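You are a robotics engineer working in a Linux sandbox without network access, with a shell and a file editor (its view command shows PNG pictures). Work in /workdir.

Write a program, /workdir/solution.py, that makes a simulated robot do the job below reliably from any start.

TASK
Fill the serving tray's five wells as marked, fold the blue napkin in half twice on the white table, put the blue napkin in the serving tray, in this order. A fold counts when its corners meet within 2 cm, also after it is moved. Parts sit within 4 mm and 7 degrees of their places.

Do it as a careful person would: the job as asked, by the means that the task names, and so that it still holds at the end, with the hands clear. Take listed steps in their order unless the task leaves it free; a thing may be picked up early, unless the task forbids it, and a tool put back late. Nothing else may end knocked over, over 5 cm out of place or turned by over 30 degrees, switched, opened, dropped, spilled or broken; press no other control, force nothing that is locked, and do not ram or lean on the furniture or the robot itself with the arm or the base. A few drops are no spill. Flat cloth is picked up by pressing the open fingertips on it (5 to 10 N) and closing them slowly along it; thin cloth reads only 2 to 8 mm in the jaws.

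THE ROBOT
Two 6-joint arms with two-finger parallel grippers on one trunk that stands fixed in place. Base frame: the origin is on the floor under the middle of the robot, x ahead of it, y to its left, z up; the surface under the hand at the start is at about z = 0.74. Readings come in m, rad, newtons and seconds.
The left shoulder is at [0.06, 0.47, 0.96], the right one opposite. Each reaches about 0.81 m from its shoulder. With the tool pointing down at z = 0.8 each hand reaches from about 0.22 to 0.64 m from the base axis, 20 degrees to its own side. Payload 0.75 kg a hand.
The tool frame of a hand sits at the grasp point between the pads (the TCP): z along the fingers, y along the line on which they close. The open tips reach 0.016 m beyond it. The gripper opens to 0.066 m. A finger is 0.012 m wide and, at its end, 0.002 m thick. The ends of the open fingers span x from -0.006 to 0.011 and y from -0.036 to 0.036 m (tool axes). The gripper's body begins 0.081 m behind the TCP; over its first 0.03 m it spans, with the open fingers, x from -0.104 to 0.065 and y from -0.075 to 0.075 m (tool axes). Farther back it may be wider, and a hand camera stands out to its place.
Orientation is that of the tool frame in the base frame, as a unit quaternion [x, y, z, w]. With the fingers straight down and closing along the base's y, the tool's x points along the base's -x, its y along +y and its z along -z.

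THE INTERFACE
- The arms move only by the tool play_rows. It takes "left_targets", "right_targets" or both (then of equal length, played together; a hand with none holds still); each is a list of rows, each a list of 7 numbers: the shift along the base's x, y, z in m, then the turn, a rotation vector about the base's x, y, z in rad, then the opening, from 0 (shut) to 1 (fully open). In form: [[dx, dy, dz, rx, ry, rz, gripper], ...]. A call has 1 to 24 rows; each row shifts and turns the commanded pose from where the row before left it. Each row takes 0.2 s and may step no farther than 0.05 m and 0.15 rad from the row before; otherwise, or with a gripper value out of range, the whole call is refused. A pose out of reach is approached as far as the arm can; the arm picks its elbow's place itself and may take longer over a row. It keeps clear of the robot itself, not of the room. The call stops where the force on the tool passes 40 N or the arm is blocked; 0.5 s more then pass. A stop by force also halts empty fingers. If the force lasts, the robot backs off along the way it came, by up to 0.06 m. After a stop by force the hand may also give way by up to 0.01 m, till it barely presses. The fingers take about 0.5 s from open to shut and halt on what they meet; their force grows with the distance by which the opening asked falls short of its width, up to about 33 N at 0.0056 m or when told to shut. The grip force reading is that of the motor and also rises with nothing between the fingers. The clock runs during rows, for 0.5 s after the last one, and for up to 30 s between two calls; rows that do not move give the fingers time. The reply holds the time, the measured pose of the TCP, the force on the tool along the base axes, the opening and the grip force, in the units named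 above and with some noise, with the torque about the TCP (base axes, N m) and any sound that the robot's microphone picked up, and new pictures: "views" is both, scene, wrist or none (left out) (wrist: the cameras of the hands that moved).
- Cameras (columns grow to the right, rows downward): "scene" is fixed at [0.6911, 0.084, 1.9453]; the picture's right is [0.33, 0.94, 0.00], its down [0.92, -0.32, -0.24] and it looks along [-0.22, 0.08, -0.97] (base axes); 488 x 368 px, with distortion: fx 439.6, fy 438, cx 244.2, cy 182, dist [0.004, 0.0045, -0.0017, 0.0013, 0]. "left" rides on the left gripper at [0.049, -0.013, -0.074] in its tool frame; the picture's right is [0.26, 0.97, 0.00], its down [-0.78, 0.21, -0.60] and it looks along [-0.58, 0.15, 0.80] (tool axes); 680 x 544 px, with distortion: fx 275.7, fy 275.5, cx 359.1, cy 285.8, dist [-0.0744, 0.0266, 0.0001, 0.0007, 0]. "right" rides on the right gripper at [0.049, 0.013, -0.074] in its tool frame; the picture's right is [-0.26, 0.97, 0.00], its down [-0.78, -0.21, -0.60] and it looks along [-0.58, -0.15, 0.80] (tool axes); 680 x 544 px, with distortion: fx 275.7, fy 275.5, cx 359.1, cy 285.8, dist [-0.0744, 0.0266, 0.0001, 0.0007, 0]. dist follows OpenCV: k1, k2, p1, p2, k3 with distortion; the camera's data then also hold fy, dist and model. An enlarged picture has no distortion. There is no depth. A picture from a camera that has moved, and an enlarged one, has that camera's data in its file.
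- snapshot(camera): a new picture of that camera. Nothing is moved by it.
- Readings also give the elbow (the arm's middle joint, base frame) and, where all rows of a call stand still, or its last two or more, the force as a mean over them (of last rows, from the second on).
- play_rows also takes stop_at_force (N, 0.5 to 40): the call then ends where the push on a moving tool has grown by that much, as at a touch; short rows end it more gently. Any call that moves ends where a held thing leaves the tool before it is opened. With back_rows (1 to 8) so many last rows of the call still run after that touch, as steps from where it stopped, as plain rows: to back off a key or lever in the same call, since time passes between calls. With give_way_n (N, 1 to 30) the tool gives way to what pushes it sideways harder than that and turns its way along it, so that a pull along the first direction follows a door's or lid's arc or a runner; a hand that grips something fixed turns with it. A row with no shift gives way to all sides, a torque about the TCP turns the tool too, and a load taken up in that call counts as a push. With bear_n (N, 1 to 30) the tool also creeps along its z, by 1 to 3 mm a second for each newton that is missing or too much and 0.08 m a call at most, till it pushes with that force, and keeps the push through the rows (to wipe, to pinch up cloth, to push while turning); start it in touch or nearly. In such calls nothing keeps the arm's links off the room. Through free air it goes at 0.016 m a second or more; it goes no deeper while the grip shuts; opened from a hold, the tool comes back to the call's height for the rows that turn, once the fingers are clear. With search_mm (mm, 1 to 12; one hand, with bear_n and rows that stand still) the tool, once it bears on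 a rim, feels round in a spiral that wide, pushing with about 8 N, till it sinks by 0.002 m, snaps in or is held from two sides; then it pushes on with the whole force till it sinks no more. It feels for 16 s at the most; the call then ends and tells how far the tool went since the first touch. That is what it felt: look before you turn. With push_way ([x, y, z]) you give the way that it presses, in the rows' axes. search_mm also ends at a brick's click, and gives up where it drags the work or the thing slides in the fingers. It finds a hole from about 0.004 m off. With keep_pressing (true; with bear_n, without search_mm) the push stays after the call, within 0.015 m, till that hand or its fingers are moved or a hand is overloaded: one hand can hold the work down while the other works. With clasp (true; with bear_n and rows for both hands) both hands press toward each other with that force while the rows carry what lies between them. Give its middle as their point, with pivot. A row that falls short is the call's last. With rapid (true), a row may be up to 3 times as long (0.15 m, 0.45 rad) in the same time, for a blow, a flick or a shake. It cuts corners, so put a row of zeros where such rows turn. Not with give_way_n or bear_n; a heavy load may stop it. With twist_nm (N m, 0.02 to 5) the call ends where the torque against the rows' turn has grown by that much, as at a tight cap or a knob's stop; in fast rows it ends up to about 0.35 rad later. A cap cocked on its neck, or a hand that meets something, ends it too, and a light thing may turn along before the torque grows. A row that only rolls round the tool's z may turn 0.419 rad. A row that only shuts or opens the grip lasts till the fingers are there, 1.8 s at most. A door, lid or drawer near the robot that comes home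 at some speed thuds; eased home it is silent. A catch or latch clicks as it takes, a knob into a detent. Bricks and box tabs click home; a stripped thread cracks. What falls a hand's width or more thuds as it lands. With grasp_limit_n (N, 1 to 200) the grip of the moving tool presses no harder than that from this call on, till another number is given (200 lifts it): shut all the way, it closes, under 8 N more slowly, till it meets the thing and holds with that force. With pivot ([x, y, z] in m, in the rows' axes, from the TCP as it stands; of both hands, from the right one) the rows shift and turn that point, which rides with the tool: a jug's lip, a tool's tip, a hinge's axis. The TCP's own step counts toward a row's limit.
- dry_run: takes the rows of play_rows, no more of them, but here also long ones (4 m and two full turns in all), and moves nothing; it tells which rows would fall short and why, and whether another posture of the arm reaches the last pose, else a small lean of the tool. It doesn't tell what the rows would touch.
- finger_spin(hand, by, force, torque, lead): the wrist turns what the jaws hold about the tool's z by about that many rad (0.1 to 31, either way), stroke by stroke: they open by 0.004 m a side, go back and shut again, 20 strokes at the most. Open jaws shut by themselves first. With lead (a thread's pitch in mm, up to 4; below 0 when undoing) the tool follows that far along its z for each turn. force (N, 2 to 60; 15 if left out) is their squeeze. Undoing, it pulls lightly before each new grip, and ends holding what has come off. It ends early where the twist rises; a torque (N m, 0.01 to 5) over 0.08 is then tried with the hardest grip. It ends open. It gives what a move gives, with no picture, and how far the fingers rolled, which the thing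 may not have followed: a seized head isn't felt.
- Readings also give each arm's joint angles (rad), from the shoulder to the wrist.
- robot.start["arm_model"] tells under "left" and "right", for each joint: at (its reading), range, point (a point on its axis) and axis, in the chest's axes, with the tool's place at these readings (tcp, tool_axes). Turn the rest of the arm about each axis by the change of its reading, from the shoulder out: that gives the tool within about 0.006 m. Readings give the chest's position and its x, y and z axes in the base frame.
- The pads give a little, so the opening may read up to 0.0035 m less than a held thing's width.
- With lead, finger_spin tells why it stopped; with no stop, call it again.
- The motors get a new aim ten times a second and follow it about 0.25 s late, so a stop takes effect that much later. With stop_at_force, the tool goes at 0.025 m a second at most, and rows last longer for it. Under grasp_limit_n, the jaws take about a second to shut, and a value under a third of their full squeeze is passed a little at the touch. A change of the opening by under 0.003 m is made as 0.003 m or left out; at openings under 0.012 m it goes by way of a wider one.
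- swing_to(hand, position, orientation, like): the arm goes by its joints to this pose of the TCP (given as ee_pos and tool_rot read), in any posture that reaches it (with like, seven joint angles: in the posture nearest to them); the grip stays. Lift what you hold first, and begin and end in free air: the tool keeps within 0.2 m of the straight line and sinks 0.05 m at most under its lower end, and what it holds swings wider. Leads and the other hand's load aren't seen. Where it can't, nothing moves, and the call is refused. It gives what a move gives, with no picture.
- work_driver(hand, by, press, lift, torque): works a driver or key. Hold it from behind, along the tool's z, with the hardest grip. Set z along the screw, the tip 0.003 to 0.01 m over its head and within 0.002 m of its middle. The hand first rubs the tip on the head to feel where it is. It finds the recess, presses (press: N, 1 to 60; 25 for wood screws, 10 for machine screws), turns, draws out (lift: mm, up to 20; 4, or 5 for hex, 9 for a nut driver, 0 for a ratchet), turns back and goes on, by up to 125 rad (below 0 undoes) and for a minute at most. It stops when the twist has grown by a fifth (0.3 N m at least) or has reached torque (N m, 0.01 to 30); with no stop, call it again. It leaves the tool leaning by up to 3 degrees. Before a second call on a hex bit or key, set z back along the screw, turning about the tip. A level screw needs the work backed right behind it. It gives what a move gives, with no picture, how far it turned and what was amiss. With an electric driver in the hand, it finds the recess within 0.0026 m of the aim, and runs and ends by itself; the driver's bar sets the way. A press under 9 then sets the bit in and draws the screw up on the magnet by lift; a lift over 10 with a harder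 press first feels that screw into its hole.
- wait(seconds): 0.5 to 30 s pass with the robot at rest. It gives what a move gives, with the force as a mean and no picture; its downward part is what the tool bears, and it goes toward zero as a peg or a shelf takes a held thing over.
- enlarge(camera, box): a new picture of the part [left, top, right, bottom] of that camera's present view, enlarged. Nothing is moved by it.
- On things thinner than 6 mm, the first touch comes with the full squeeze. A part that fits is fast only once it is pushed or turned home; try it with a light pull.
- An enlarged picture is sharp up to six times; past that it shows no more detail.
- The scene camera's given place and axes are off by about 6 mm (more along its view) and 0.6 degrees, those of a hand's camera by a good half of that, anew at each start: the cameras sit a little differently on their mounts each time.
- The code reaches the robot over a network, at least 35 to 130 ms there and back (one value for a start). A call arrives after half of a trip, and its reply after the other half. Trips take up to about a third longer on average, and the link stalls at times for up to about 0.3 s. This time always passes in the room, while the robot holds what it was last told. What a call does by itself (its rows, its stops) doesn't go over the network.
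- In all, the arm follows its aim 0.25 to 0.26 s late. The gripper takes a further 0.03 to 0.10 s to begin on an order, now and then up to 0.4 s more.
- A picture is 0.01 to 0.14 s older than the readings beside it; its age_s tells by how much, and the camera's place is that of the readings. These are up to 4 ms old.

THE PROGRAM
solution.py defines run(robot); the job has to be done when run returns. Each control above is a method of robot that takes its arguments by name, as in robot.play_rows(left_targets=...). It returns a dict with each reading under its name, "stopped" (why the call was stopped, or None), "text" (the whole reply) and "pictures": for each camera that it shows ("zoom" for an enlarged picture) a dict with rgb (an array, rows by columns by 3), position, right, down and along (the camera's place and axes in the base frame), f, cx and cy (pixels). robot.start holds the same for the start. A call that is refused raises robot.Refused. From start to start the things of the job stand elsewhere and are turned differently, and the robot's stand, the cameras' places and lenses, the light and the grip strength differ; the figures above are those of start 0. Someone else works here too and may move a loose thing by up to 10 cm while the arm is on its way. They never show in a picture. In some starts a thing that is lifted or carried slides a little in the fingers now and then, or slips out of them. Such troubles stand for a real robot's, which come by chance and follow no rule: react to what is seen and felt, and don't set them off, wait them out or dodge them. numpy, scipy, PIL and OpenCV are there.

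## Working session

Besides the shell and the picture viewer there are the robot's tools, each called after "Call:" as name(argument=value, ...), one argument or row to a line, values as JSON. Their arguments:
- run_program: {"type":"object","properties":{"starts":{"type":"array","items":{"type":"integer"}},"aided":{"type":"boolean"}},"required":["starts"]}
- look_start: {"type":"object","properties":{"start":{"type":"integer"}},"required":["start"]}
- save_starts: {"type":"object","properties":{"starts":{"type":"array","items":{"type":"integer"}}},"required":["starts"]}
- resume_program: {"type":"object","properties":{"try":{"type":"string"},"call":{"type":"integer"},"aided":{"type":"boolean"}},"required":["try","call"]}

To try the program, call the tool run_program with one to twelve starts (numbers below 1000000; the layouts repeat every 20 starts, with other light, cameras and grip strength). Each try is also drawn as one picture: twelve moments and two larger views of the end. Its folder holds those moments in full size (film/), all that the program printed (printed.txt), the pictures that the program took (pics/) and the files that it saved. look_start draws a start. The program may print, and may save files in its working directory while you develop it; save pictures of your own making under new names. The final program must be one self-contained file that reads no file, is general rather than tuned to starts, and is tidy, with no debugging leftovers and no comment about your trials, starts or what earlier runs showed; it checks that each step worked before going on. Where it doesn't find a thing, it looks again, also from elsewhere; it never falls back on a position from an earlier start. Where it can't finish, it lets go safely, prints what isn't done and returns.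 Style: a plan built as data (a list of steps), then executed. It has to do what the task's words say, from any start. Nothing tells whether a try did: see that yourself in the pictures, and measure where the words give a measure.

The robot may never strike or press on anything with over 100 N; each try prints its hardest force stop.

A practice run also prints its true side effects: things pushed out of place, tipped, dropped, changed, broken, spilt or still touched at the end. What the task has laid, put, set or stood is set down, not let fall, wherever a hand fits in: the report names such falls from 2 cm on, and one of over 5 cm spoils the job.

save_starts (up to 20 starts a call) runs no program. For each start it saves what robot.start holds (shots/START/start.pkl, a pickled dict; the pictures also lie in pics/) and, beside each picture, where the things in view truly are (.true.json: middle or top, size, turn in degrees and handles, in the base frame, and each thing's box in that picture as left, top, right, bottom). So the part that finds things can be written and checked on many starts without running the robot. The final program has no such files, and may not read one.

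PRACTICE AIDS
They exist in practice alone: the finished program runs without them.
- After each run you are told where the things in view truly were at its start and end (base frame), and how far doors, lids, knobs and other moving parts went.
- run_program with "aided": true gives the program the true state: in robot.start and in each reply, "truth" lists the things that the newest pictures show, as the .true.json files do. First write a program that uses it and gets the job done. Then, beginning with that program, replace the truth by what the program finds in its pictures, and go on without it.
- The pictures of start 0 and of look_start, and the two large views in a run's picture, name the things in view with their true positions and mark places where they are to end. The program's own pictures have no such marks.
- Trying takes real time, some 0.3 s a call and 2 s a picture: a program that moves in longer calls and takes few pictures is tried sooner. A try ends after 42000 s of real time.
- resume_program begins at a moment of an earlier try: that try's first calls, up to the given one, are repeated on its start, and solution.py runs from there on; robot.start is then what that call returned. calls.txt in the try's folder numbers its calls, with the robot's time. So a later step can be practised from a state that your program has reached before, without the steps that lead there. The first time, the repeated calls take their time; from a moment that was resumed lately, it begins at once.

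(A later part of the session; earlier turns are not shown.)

```bash
cd /workdir; ls; ls dev src runs | head -150; wc -l src/*.py dev/*.py
```

```text
__pycache__
dev
pics
runs
shots
solution.py
src
start0
dev:
base.py
build.sh
col.py
e.py
e1.py
e2.py
e3.py
e3a.py
e3b.py
e4.py
errm.py
fing.pkl
fing.py
fing2.py
fric.py
layouts.txt
lib0.py
m_left0.png
m_left1.png
m_right0.png
m_right1.png
m_scene0.png
m_scene1.png
mont.py
o0.png
o5.png
o9.png
pic.py
t.png
t1.py
t2.py
t3.py
t4.py
tile.py
trayfits.pkl
traym.py
util.py

runs:
002_start9
003_start9
004_start9
005_start0
005_start5
005_start9
006_start0
006_start5
006_start9
007_start0
007_start1
007_start10
007_start11
007_start2
007_start3
007_start4
007_start5
007_start6
007_start7
007_start8
007_start9
008_start0
008_start1
008_start10
008_start11
008_start2
008_start3
008_start4
008_start5
008_start6
008_start7
008_start8
008_start9
009_start0
010_start19
011_start19
012_start0
012_start1
012_start10
012_start11
012_start2
012_start3
012_start4
012_start5
012_start6
012_start7
012_start8
012_start9
013_start0
013_start1
013_start10
013_start11
013_start13
013_start2
013_start3
013_start4
013_start5
013_start7
013_start8
013_start9

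src:
a_geom.py
b_arm.py
c_cloth_see.py
z_dev.py
  248 src/a_geom.py
  313 src/b_arm.py
   90 src/c_cloth_see.py
   35 src/z_dev.py
   78 dev/base.py
    9 dev/col.py
   22 dev/e.py
   50 dev/e1.py
   95 dev/e2.py
  117 dev/e3.py
   19 dev/e3a.py
   20 dev/e3b.py
   35 dev/e4.py
   25 dev/errm.py
   28 dev/fing.py
   70 dev/fing2.py
   21 dev/fric.py
   76 dev/lib0.py
   12 dev/mont.py
   16 dev/pic.py
   29 dev/t1.py
   19 dev/t2.py
   10 dev/t3.py
    9 dev/t4.py
   14 dev/tile.py
   77 dev/traym.py
   35 dev/util.py
 1572 total
```

```bash
cd /workdir; cat src/a_geom.py src/b_arm.py
```

```text
"""Fills the serving tray's wells, folds the napkin twice and lays it in the tray."""
import re

import cv2
import numpy as np
from scipy import ndimage
from scipy.optimize import least_squares
from scipy.spatial.transform import Rotation

HANDS = ("left", "right")
UP = np.array([0.0, 0.0, 1.0])
TABLE_Z = 0.74


# ---------------------------------------------------------------- geometry

def turn(vector):
    return Rotation.from_rotvec(vector).as_matrix()


def turn_vector(matrix):
    return Rotation.from_matrix(matrix[:3, :3]).as_rotvec()


def pose(position=(0, 0, 0), axes=None):
    result = np.eye(4)
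    result[:3, 3] = position
    if axes is not None:
        result[:3, :3] = axes[:3, :3]
    return result


def inverse(frame):
    return pose(-frame[:3, :3].T @ frame[:3, 3], frame[:3, :3].T)


def apply(frame, points):
    return np.asarray(points, float) @ frame[:3, :3].T + frame[:3, 3]


def nudged(frame, step, pivot=None):
    """The frame shifted by step[:3] and turned by step[3:] about the pivot (default: its origin)."""
    pivot = frame[:3, 3] if pivot is None else pivot
    rotation = turn(step[3:6])
    return pose(pivot + step[:3] + rotation @ (frame[:3, 3] - pivot), rotation @ frame[:3, :3])


def gap(frame, other):
    """The step that takes the frame to the other one."""
    return np.r_[other[:3, 3] - frame[:3, 3], turn_vector(other[:3, :3] @ frame[:3, :3].T)]


def unit(vectors):
    return vectors / (np.linalg.norm(vectors, axis=-1, keepdims=True) + 1e-12)


def heading(vector):
    return np.arctan2(vector[1], vector[0])


def level(angle):
    return np.array([np.cos(angle), np.sin(angle), 0.0])


def wrap(angle):
    return (angle + np.pi) % (2 * np.pi) - np.pi


def pointing_down(yaw, lean=0.0):
    """Tool axes with the hand camera facing along yaw and the fingers leaning that way."""
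    return turn(UP * yaw) @ turn([0, -lean, 0]) @ np.diag([-1.0, 1.0, -1.0])


def grid(*axes):
    return np.stack(np.meshgrid(*axes, indexing="ij"), -1).reshape(-1, len(axes))


# ---------------------------------------------------------------- pictures

class View:
    """A picture together with its lens and the place of its camera."""

    def __init__(self, picture):
        self.rgb = np.asarray(picture["rgb"], np.float32)
        self.size = np.array(self.rgb.shape[1::-1])
        axes = np.stack([picture["right"], picture["down"], picture["along"]], 1)
        self.camera = pose(picture["position"], Rotation.from_matrix(axes).as_matrix())
        self.focal = np.array([picture["f"], picture.get("fy", picture["f"])])
        self.middle = np.array([picture["cx"], picture["cy"]])
        self.dist = np.array(picture.get("dist", np.zeros(5)), float)
        self.hidden = np.zeros(self.rgb.shape[:2], np.uint8)
        self.white = np.percentile(self.rgb[::4, ::4, 1], 95)
        self._blurred = {}

    def project(self, points, camera=None):
        local = apply(inverse(self.camera if camera is None else camera), points)
        return self.pixels(local)

    def pixels(self, local):
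        depth = np.maximum(local[..., 2], 0.3 * np.linalg.norm(local, axis=-1))
        x, y = local[..., 0] / depth, local[..., 1] / depth
        k1, k2, p1, p2, k3 = self.dist
        r = x * x + y * y
        gain = 1 + r * (k1 + r * (k2 + r * k3))
        bent = np.stack([x * gain + 2 * p1 * x * y + p2 * (r + 2 * x * x),
                         y * gain + p1 * (r + 2 * y * y) + 2 * p2 * x * y], -1)
        return bent * self.focal + self.middle

    def on_plane(self, pixels, height, camera=None):
        camera = self.camera if camera is None else camera
        flat = (np.asarray(pixels, float).reshape(-1, 1, 2) - self.middle) / self.focal
        flat = cv2.undistortPoints(flat, np.eye(3), self.dist).reshape(-1, 2)
        rays = np.c_[flat, np.ones(len(flat))] @ camera[:3, :3].T
        return camera[:3, 3] + rays * ((height - camera[2, 3]) / rays[:, 2:])

    def sees(self, pixels, margin=3):
        inside = ((pixels > margin) & (pixels < self.size - 1 - margin)).all(-1)
        index = np.clip(pixels, 0, self.size - 1).astype(int)
        return inside & (self.hidden[index[..., 1], index[..., 0]] == 0)

    def colour(self, pixels, blur=0.7):
        if blur not in self._blurred:
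            self._blurred[blur] = cv2.GaussianBlur(self.rgb, (0, 0), blur)
        return sample(self._blurred[blur], pixels)


def sample(image, pixels):
    """The image's values at these pixel positions, interpolated."""
    flat = np.asarray(pixels, np.float32).reshape(-1, 2)
    padded = np.pad(flat, ((0, -len(flat) % 1024 or 1024 * (len(flat) == 0)), (0, 0))).reshape(-1, 1024, 2)
    values = cv2.remap(image, padded, None, cv2.INTER_LINEAR, borderMode=cv2.BORDER_REPLICATE)
    return values.reshape(-1, *image.shape[2:])[:len(flat)].reshape(*np.shape(pixels)[:-1], *image.shape[2:])


class Edges:
    """Points on a thing's edges, each with its direction and its look.

    A look is the change of log colour from the edge's left to its right, then the least brightness of its lighter
    side as a share of the picture's white.
    """

    def __init__(self, points=(), tangents=(), looks=()):
        self.points, self.tangents = np.reshape(points, (-1, 3)), np.reshape(tangents, (-1, 3))
        self.looks = np.reshape(looks, (-1, 4))

    def __len__(self):
        return len(self.points)

    def __add__(self, other):
        return Edges(np.r_[self.points, other.points], np.r_[self.tangents, other.tangents],
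                     np.r_[self.looks, other.looks])

    def __getitem__(self, index):
        return Edges(self.points[index], self.tangents[index], self.looks[index])

    def moved(self, frame):
        return Edges(apply(frame, self.points), self.tangents @ frame[:3, :3].T, self.looks)

    @staticmethod
    def line(start, end, look, count):
        start, end = np.array(start, float), np.array(end, float)
        shares = (np.arange(count)[:, None] + 1) / (count + 1)
        return Edges(start + shares * (end - start), [unit(end - start)] * count, [look] * count)

    @staticmethod
    def circle(middle, radius, look, count):
        angles = np.arange(count) * 2 * np.pi / count
        radial = np.stack([np.cos(angles), np.sin(angles), 0 * angles], 1)
        return Edges(middle + radius * radial, np.cross(UP, radial), [look] * count)

    def in_picture(self, view, camera):
        """Pixel positions, and the unit normals that point to each edge's right."""
        pixels = view.project(self.points, camera)
        along = unit(view.project(self.points + 1e-4 * self.tangents, camera) - pixels)
        return pixels, np.stack([-along[:, 1], along[:, 0]], 1)


def likeness(view, left, right, looks):
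    """Near 1 where the colours left and right of an edge have the expected look, 0 or less where they don't."""
    seen, expected = np.log((right + 8) / (left + 8)), looks[..., :3]
    dot = np.einsum("...i,...i", seen, expected)
    power = (expected ** 2).sum(-1)
    astray = np.maximum(np.einsum("...i,...i", seen, seen) - dot ** 2 / power, 0) / power
    score = np.clip(dot / power, -0.3, 1.0) - 1.5 * np.minimum(np.sqrt(astray), 0.4) * (dot > 0)
    light = np.maximum(left[..., 1], right[..., 1]) >= looks[..., 3] * view.white
    return np.where(light, score, np.minimum(score, 0))


def locate_edges(view, edges, camera, radius):
    """Where each edge lies in the picture, sought along its normal; also which were in view and which were found."""
    pixels, normals = edges.in_picture(view, camera)
    offsets = np.arange(-radius - 2, radius + 2.01, 0.5)
    colours = view.colour(pixels[:, None] + normals[:, None] * offsets[:, None])
    score = likeness(view, colours[:, :-8], colours[:, 8:], edges.looks[:, None])
    slope = np.maximum(((colours[:, 6:-2] - colours[:, 2:-6]) * unit(edges.looks[:, None, :3])).sum(-1), 0)
    offsets = offsets[4:-4]
    merit = np.maximum(score, 0) * np.sqrt(slope) * np.exp(-0.5 * (offsets / (radius + 1)) ** 2)
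    best = merit.argmax(1)
    near = slope * (abs(offsets - offsets[best][:, None]) <= 2)
    weights = np.maximum(near - 0.6 * near.max(1, keepdims=True), 0) + 1e-9 * (offsets == offsets[best][:, None])
    shift = (weights * offsets).sum(1) / weights.sum(1)
    visible = view.sees(pixels + 3 * normals) & view.sees(pixels - 3 * normals)
    found = visible & (score[np.arange(len(best)), best] > 0.25) & (abs(shift) < radius - 0.25)
    return pixels + normals * shift[:, None], normals, visible, found


class Fit:
    """Parameters refined till a model's edges lie on those of a picture.

    edges_at(parameters) gives the edges and camera_at(parameters) the camera's pose among them. The parameters are
    scaled so that each is expected to be about 1 or less, and are held toward zero by that much.
    """

    def __init__(self, view, edges_at, camera_at, guess, radii=(8, 5, 3, 3)):
        x = np.array(guess, float)
        for radius in radii:
            targets, normals, visible, found = locate_edges(view, edges_at(x), camera_at(x), radius)

            def misfit(y):
                return ((view.project(edges_at(y).points, camera_at(y)) - targets) * normals).sum(1)[found]

            errors = misfit(x)
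            slopes = np.stack([(misfit(x + 1e-3 * row) - errors) * 1e3 for row in np.eye(len(x))], 1)
            for _ in range(4):
                weights = 1 / (1 + (errors / (0.25 * radius)) ** 2) / 1.5 ** 2
                normal = slopes.T @ (slopes * weights[:, None]) + np.eye(len(x))
                x -= np.linalg.solve(normal, slopes.T @ (weights * errors) + x)
                errors = misfit(x)
        self.x, self.covariance = x, np.linalg.inv(normal)
        self.count = int((abs(errors) < 1.2).sum())
        self.share = self.count / max(visible.sum(), 1)


def best_camera(view, edges, camera, pivot, steps, width):
    """Of the camera's poses after these steps about the pivot, the one under which the edges match best."""
    edges = edges[view.sees(view.project(edges.points, camera), -20)]
    if len(edges) < 10:
        return camera
    edges = edges[::len(edges) // 200 + 1]
    _, normals = edges.in_picture(view, camera)
    scores = []
    for chunk in np.array_split(steps, len(steps) // 400 + 1):
        turns = Rotation.from_rotvec(chunk[:, 3:]).as_matrix()
        places = pivot + chunk[:, :3] + turns @ (camera[:3, 3] - pivot)
        pixels = view.pixels((edges.points - places[:, None]) @ (turns @ camera[:3, :3]))
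        left, right = (view.colour(pixels + side * width * normals, width / 2) for side in (-1, 1))
        scores.append((likeness(view, left, right, edges.looks) * view.sees(pixels)).sum(1))
    return nudged(camera, steps[np.concatenate(scores).argmax()], pivot)


# ---------------------------------------------------------------- the arms

FULL_OPENING = 0.066
TIP = np.array([0.0035, 0.0, 0.016])
FINGER_OUTLINE = np.array([[0.01593, 0.01748, -0.02], [0.00856, 0.0005, 0.01757],
                           [-0.00134, 0.00007, 0.01647], [-0.02433, 0.00638, -0.048]])
FINGER_LOOK = (1.0, 0.9, 0.9, 0.0)
MOVING_JOINTS = [0, 1, 3, 4, 5, 6]
LONGEST_SPAN = 0.586


class Trouble(Exception):
    """A step did not work out."""


def finger_outlines(width):
    return [(FINGER_OUTLINE + [0, width / 2, 0]) * [1, side, 1] for side in (-1, 1)]


def finger_edges(width):
    edges = Edges()
    for outline in finger_outlines(width):
        for index, count in enumerate((14, 5, 20)):
            ends = outline[index:index + 2]
            edges += Edges.line(*(ends if outline[0, 1] > 0 else ends[::-1]), FINGER_LOOK, count)
    return edges


class Arm:
    """One arm: its kinematics, and what the pictures have shown of how its tool truly lies.

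    The error of the readings is put down to offsets of the six joints, of the tool on the wrist, and of the whole arm
    in the scene camera's frame. Each fitted hand picture refines these offsets.
    """

    SPREAD = np.r_[0.012, 0.012, 0.015, 0.03, 0.025, 0.04, [0.001] * 3, 0.004, 0.004, 0.01, 0.015, 0.015, 0.002, 0.012]
    UNEXPLAINED = np.r_[[0.001] * 3, [0.003] * 3]

    def __init__(self, name, start):
        self.name = name
        model = start["arm_model"][name]
        chest = pose(start["chest position"], np.array(start["chest axes"]).T)
        self.joint_points = apply(chest, np.array(model["point"])[MOVING_JOINTS])
        self.joint_axes = unit(np.array(model["axis"])[MOVING_JOINTS] @ chest[:3, :3].T)
        self.rest_angles = np.array(model["at"])[MOVING_JOINTS]
        self.limits = np.array(model["range"])[MOVING_JOINTS]
        self.rest_tool = chest @ pose(model["tcp"], Rotation.from_matrix(np.array(model["tool_axes"]).T).as_matrix())
        self.shoulder = self.joint_points[1]
        self.wrist = apply(inverse(self.rest_tool), self.joint_points[4])
        self.offsets = np.zeros(len(self.SPREAD))
        self.covariance = np.diag(self.SPREAD ** 2)
        self.extra = np.zeros(6)
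        self.read(start)
        self.aim, self.opening = self.reading, min(self.width, FULL_OPENING)
        self.mount = inverse(self.reading) @ View(start["pictures"][name]).camera
        self.mount_share = 0.5

    def read(self, reply):
        name = self.name
        self.reading = pose(reply[name + "_ee_pos"], Rotation.from_quat(reply[name + "_tool_rot"]).as_matrix())
        self.angles = np.array(reply[name + "_joint angles"])[MOVING_JOINTS]
        self.width = reply[name + "_width"]
        self.force = np.array(reply.get(name + "_mean force", reply[name + "_contact_force"]))
        self.torque = np.array(reply[name + "_wrist_torque"])

    def kinematics(self, angles):
        """The tool's pose at these joint angles, and how it moves with each of them."""
        frame, axes, points = np.eye(4), [], []
        for axis, point, change in zip(self.joint_axes, self.joint_points, angles - self.rest_angles):
            axes.append(frame[:3, :3] @ axis)
            points.append(apply(frame, point))
            rotation = cv2.Rodrigues(axis * change)[0]
            frame = frame @ pose(point - rotation @ point, rotation)
        tool = frame @ self.rest_tool
        return tool, np.r_[np.cross(axes, tool[:3, 3] - points).T, np.transpose(axes)]

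    def angles_for(self, tool):
        """The joint angles that give this pose, with the elbow up and the wrist not flipped."""
        reach = apply(tool, self.wrist) - self.shoulder
        rest_reach = self.joint_points[4] - self.shoulder
        swing = wrap(heading(reach) - heading(rest_reach)) * self.joint_axes[0, 2]
        angles = np.r_[self.rest_angles[0] + swing, 0.3, 1.6, 0.0, 1.2, 0.0]
        angles[5] = turn_vector(tool[:3, :3] @ self.kinematics(angles)[0][:3, :3].T) @ self.kinematics(angles)[1][3:, 5]
        for _ in range(12):
            reached, slopes = self.kinematics(angles)
            step = np.linalg.solve(slopes.T @ slopes + 1e-5 * np.eye(6), slopes.T @ gap(reached, tool))
            angles = angles + step / max(1.0, 2.5 * abs(step).max())
            if abs(step).max() < 1e-3:
                break
        return angles

    def span(self, tool):
        """How far the arm is stretched; a wrist below the shoulder counts for more, as the shoulder nears its stop."""
        reach = apply(tool, self.wrist) - self.shoulder
        return np.linalg.norm(reach) + 0.28 * max(0.0, -reach[2])

    def bearing(self, point):
        return heading(point - self.shoulder)

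    def reaches(self, tool, spare=0.0):
        if self.span(tool) > LONGEST_SPAN - spare:
            return False
        angles = self.angles_for(tool)
        return bool((angles > self.limits[:, 0] + 0.12).all() and (angles < self.limits[:, 1] - 0.12).all())

    def leaning(self, tool, axis=None, spare=0.0):
        """This pose, leant about the fingertips (and about the axis, if given) just enough to be in reach."""
        tip = apply(tool, TIP)
        axis = np.cross(UP, level(self.bearing(tip))) if axis is None else axis
        options = [nudged(tool, np.r_[0, 0, 0, axis * angle * way], tip)
                   for angle in np.arange(0, 1.0, 0.01) for way in (1, -1)]
        fitting = [option for option in options if self.span(option) <= LONGEST_SPAN - spare]
        return fitting[0] if fitting else min(options, key=self.span)

    def effects(self, reading, angles):
        """How each of the offsets shifts and turns the tool."""
        axes = np.kron(np.eye(2), reading[:3, :3])
        about_up = np.r_[np.cross(UP, reading[:3, 3] - [0.5, 0.1, 0]), UP]
        return np.c_[self.kinematics(angles)[1], axes, np.eye(6)[:, :3], about_up]

    @property
    def tool(self):
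        """Where the tool truly is."""
        return nudged(self.reading, self.effects(self.reading, self.angles) @ self.offsets + self.extra)

    def reading_for(self, tool):
        """The reading at which the tool truly has this pose."""
        error = self.effects(tool, self.angles_for(tool)) @ self.offsets + self.extra
        return nudged(tool, -error)

    def run_up(self, reading):
        """A pose just short of this one for every joint; coming from there, friction holds the arm back alike."""
        slopes = self.kinematics(self.angles_for(reading))[1]
        sideways = -np.sign(slopes[:3, 0] @ slopes[:3, 3])
        return nudged(reading, -slopes @ np.radians([0.9, 2.2, -1.5, 2.0 * sideways, -2.2, 2.0]))

    def find_mount(self, view):
        """Finds where the hand camera sits on the tool from the outline of the fingers."""
        edges = finger_edges(self.width)
        across, along = np.arange(-0.010, 0.0101, 0.0014), np.arange(-0.018, 0.0181, 0.003)
        shifts = grid(across, across, along) @ self.mount[:3, :3].T
        rough = best_camera(view, edges, self.mount, np.zeros(3), np.c_[shifts, 0 * shifts], 4)
        spread = np.r_[[0.006] * 3, [0.005] * 3]
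        fit = Fit(view, lambda x: edges, lambda x: nudged(self.mount, x * spread), gap(self.mount, rough) / spread)
        if fit.share > self.mount_share and fit.count > 40:
            self.mount, self.mount_share = nudged(self.mount, fit.x * spread), fit.share

    def view(self, picture):
        """A hand picture with the camera's true pose as far as known, and the fingers marked as hiding the rest."""
        view = View(picture)
        if self.mount_share < 0.75 and self.width > 0.06:
            self.find_mount(view)
        view.camera = self.tool @ self.mount
        for back, tip, far_tip, root in finger_outlines(self.width):
            outline = np.r_[np.linspace(tip + 1.8 * (back - tip), tip, 8),
                            np.linspace(far_tip, far_tip + 1.3 * (root - far_tip), 8)]
            pixels = view.project(outline, self.mount)
            border = view.size[0] * (tip[1] > 0)
            rest = [[pixels[-1, 0], 2 * view.size[1]], [border, 2 * view.size[1]], [border, pixels[0, 1]]]
            cv2.fillPoly(view.hidden, [np.r_[pixels, rest].astype(np.int32)], 1)
        view.hidden = cv2.dilate(view.hidden, np.ones((5, 5)))
        return view

    def take_bearings(self, view, edges_from, least=50):
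        """Refines the offsets from known edges in a hand picture; edges_from(eye) gives those seen from there."""
        effects = self.effects(self.reading, self.angles)
        root = np.linalg.cholesky(self.covariance)
        steps = np.c_[effects @ root, np.diag(self.UNEXPLAINED)]
        expected = effects @ self.offsets
        tool = nudged(self.reading, expected)
        camera, guess = tool @ self.mount, np.zeros(steps.shape[1])
        edges = edges_from(camera[:3, 3])
        doubt = np.linalg.norm(steps, axis=1)
        if doubt[3:].max() > 0.012 or doubt[:3].max() > 0.004:
            shifts, turns = np.arange(-0.036, 0.0361, 0.006), np.arange(-0.12, 0.121, 0.03)
            rough = best_camera(view, edges, camera, tool[:3, 3], grid(shifts, shifts, [0], [0], [0], turns), 5)
            shifts, turns = np.array([-0.005, 0, 0.005]), np.arange(-0.03, 0.031, 0.015)
            rough = best_camera(view, edges, rough, tool[:3, 3], grid(shifts, shifts, shifts, turns, turns, turns), 3)
            guess = np.linalg.pinv(steps) @ gap(tool, rough @ inverse(self.mount))
        fit = Fit(view, lambda x: edges, lambda x: nudged(self.reading, expected + steps @ x) @ self.mount, guess)
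        note("bearings", self.name, fit.count, round(fit.share, 2), round(np.linalg.norm(fit.x), 1), 1e3 * (steps @ fit.x))
        if fit.count < least or fit.share < 0.6 or np.linalg.norm(fit.x) > 6:
            return False
        size = len(self.offsets)
        self.offsets = self.offsets + root @ fit.x[:size]
        self.covariance = root @ fit.covariance[:size, :size] @ root.T + np.diag((0.01 * self.SPREAD) ** 2)
        self.extra = self.UNEXPLAINED * fit.x[size:]
        view.camera = self.tool @ self.mount
        return True


def between(start, end, share):
    return nudged(start, share * gap(start, end))


def straight(start, end, step):
    """Poses from after start up to end, no farther apart than step."""
    way = gap(start, end)
    count = int(max(1, np.ceil(np.linalg.norm(way[:3]) / step), np.ceil(np.linalg.norm(way[3:]) / 0.14)))
    return [nudged(start, way * (index + 1) / count) for index in range(count)]


def raised(tool, height):
    return pose(tool[:3, 3] + UP * height, tool)


def tip_at(point, axes):
    """The tool pose that puts the middle between the fingertips at this point."""
    return pose(point - axes[:3, :3] @ TIP, axes)


class Body:
    """The robot: moves its arms to true poses and takes its pictures."""

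    def __init__(self, robot):
        self.robot = robot
        self.arms = {name: Arm(name, robot.start) for name in HANDS}
        self.left, self.right = self.arms["left"], self.arms["right"]
        self.overview = View(robot.start["pictures"]["scene"])
        self.pictures = {}
        for arm in self.arms.values():
            arm.view(robot.start["pictures"][arm.name])

    def play(self, ways, openings=None, **options):
        """Plays a list of readings for each arm, a row each; returns why the arms stopped early, if they did.

        An arm's opening is one number, reached gradually, or a list with one for each row.
        """
        count = max(len(way) for way in ways.values())
        plans = {}
        for arm, way in ways.items():
            opening = (openings or {}).get(arm, arm.opening)
            widths = opening if np.ndim(opening) else np.linspace(arm.opening, opening, count + 1)[1:]
            plans[arm] = list(zip(way + way[-1:] * (count - len(way)), widths))
        for first in range(0, count, 24):
            rows = {}
            for arm, plan in plans.items():
                rows[arm.name + "_targets"] = []
                for reading, width in plan[first:first + 24]:
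                    row = np.r_[gap(arm.aim, reading), np.clip(width / FULL_OPENING, 0, 1)]
                    rows[arm.name + "_targets"].append(row.tolist())
                    arm.aim, arm.opening = reading, width
            last = first + 24 >= count
            reply = self.robot.play_rows(**rows, **{key: value for key, value in options.items()
                                                    if last or key != "views"})
            self.pictures = reply["pictures"]
            for arm in self.arms.values():
                arm.read(reply)
            short = re.search(r"out of reach.*?row (\d+)", reply["text"])
            for arm, plan in plans.items():
                lag = gap(arm.reading, arm.aim)
                if short or reply["stopped"] or "bear_n" in options or np.linalg.norm(lag[:3]) > 0.025:
                    arm.aim = arm.reading
                if short:
                    arm.opening = plan[min(first + int(short.group(1)), count) - 1][1]
            trace(self, reply, plans)
            if short:
                raise Trouble("a pose is out of the arm's reach")
            if reply["stopped"]:
                return reply["stopped"]
        return None

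    def route(self, arm, tools, step):
        way = [arm.aim]
        for tool in tools:
            way += straight(way[-1], arm.reading_for(tool), step)
        return way[1:]

    def move(self, goals, openings=None, step=0.045, rest=0, **options):
        """Moves each arm through its true pose or list of them; the arms start together."""
        ways = {arm: self.route(arm, goal if isinstance(goal, list) else [goal], step) for arm, goal in goals.items()}
        return self.play({arm: way + way[-1:] * rest for arm, way in ways.items()}, openings, **options)

    def grip(self, openings, rows=1, **options):
        return self.play({arm: [arm.aim] * rows for arm in openings}, openings, **options)

    def settle(self, goals, via=None, openings=None, within=(0.0007, 0.006), tries=3, **options):
        """Brings the arms to their true poses despite the joints' friction, by way of the poses in via."""
        readings = {arm: arm.reading_for(goal) for arm, goal in goals.items()}
        for attempt in range(tries):
            ways = {}
            for arm, reading in readings.items():
                way = [arm.aim] + self.route(arm, (via or {}).get(arm, []) if attempt == 0 else [], 0.045)
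                start = arm.run_up(reading)
                ways[arm] = way[1:] + straight(way[-1], start, 0.045) + [start, between(start, reading, 0.6), reading, reading]
            stopped = self.play(ways, openings, **(options if tries == 1 else {}))
            if stopped:
                raise Trouble(f"an arm was stopped on its way ({stopped})")
            errors = {arm: gap(arm.reading, reading) for arm, reading in readings.items()}
            for arm in readings:
                note("settle", arm.name, 1e3 * errors[arm][:3], np.degrees(errors[arm][3:]))
                arm.aim = arm.reading
            readings = {arm: readings[arm] for arm, error in errors.items()
                        if np.linalg.norm(error[:3]) > within[0] or np.linalg.norm(error[3:]) > within[1]}
            if not readings:
                break

    def hand_view(self, arm):
        """What the hand camera shows now."""
        if arm.name not in self.pictures:
            self.pictures.update(self.robot.snapshot(camera=arm.name)["pictures"])
        return arm.view(self.pictures[arm.name])

    def scene_view(self, points=None):
        """A new picture from the scene camera, enlarged round the points if there are any."""
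        if points is None:
            return View(self.robot.snapshot(camera="scene")["pictures"]["scene"])
        pixels = self.overview.project(points)
        low = np.clip(pixels.min(0), 0, self.overview.size - 20)
        high = np.clip(pixels.max(0), low + 20, self.overview.size)
        return View(self.robot.enlarge(camera="scene", box=[int(v) for v in (*low, *high)])["pictures"]["zoom"])
```

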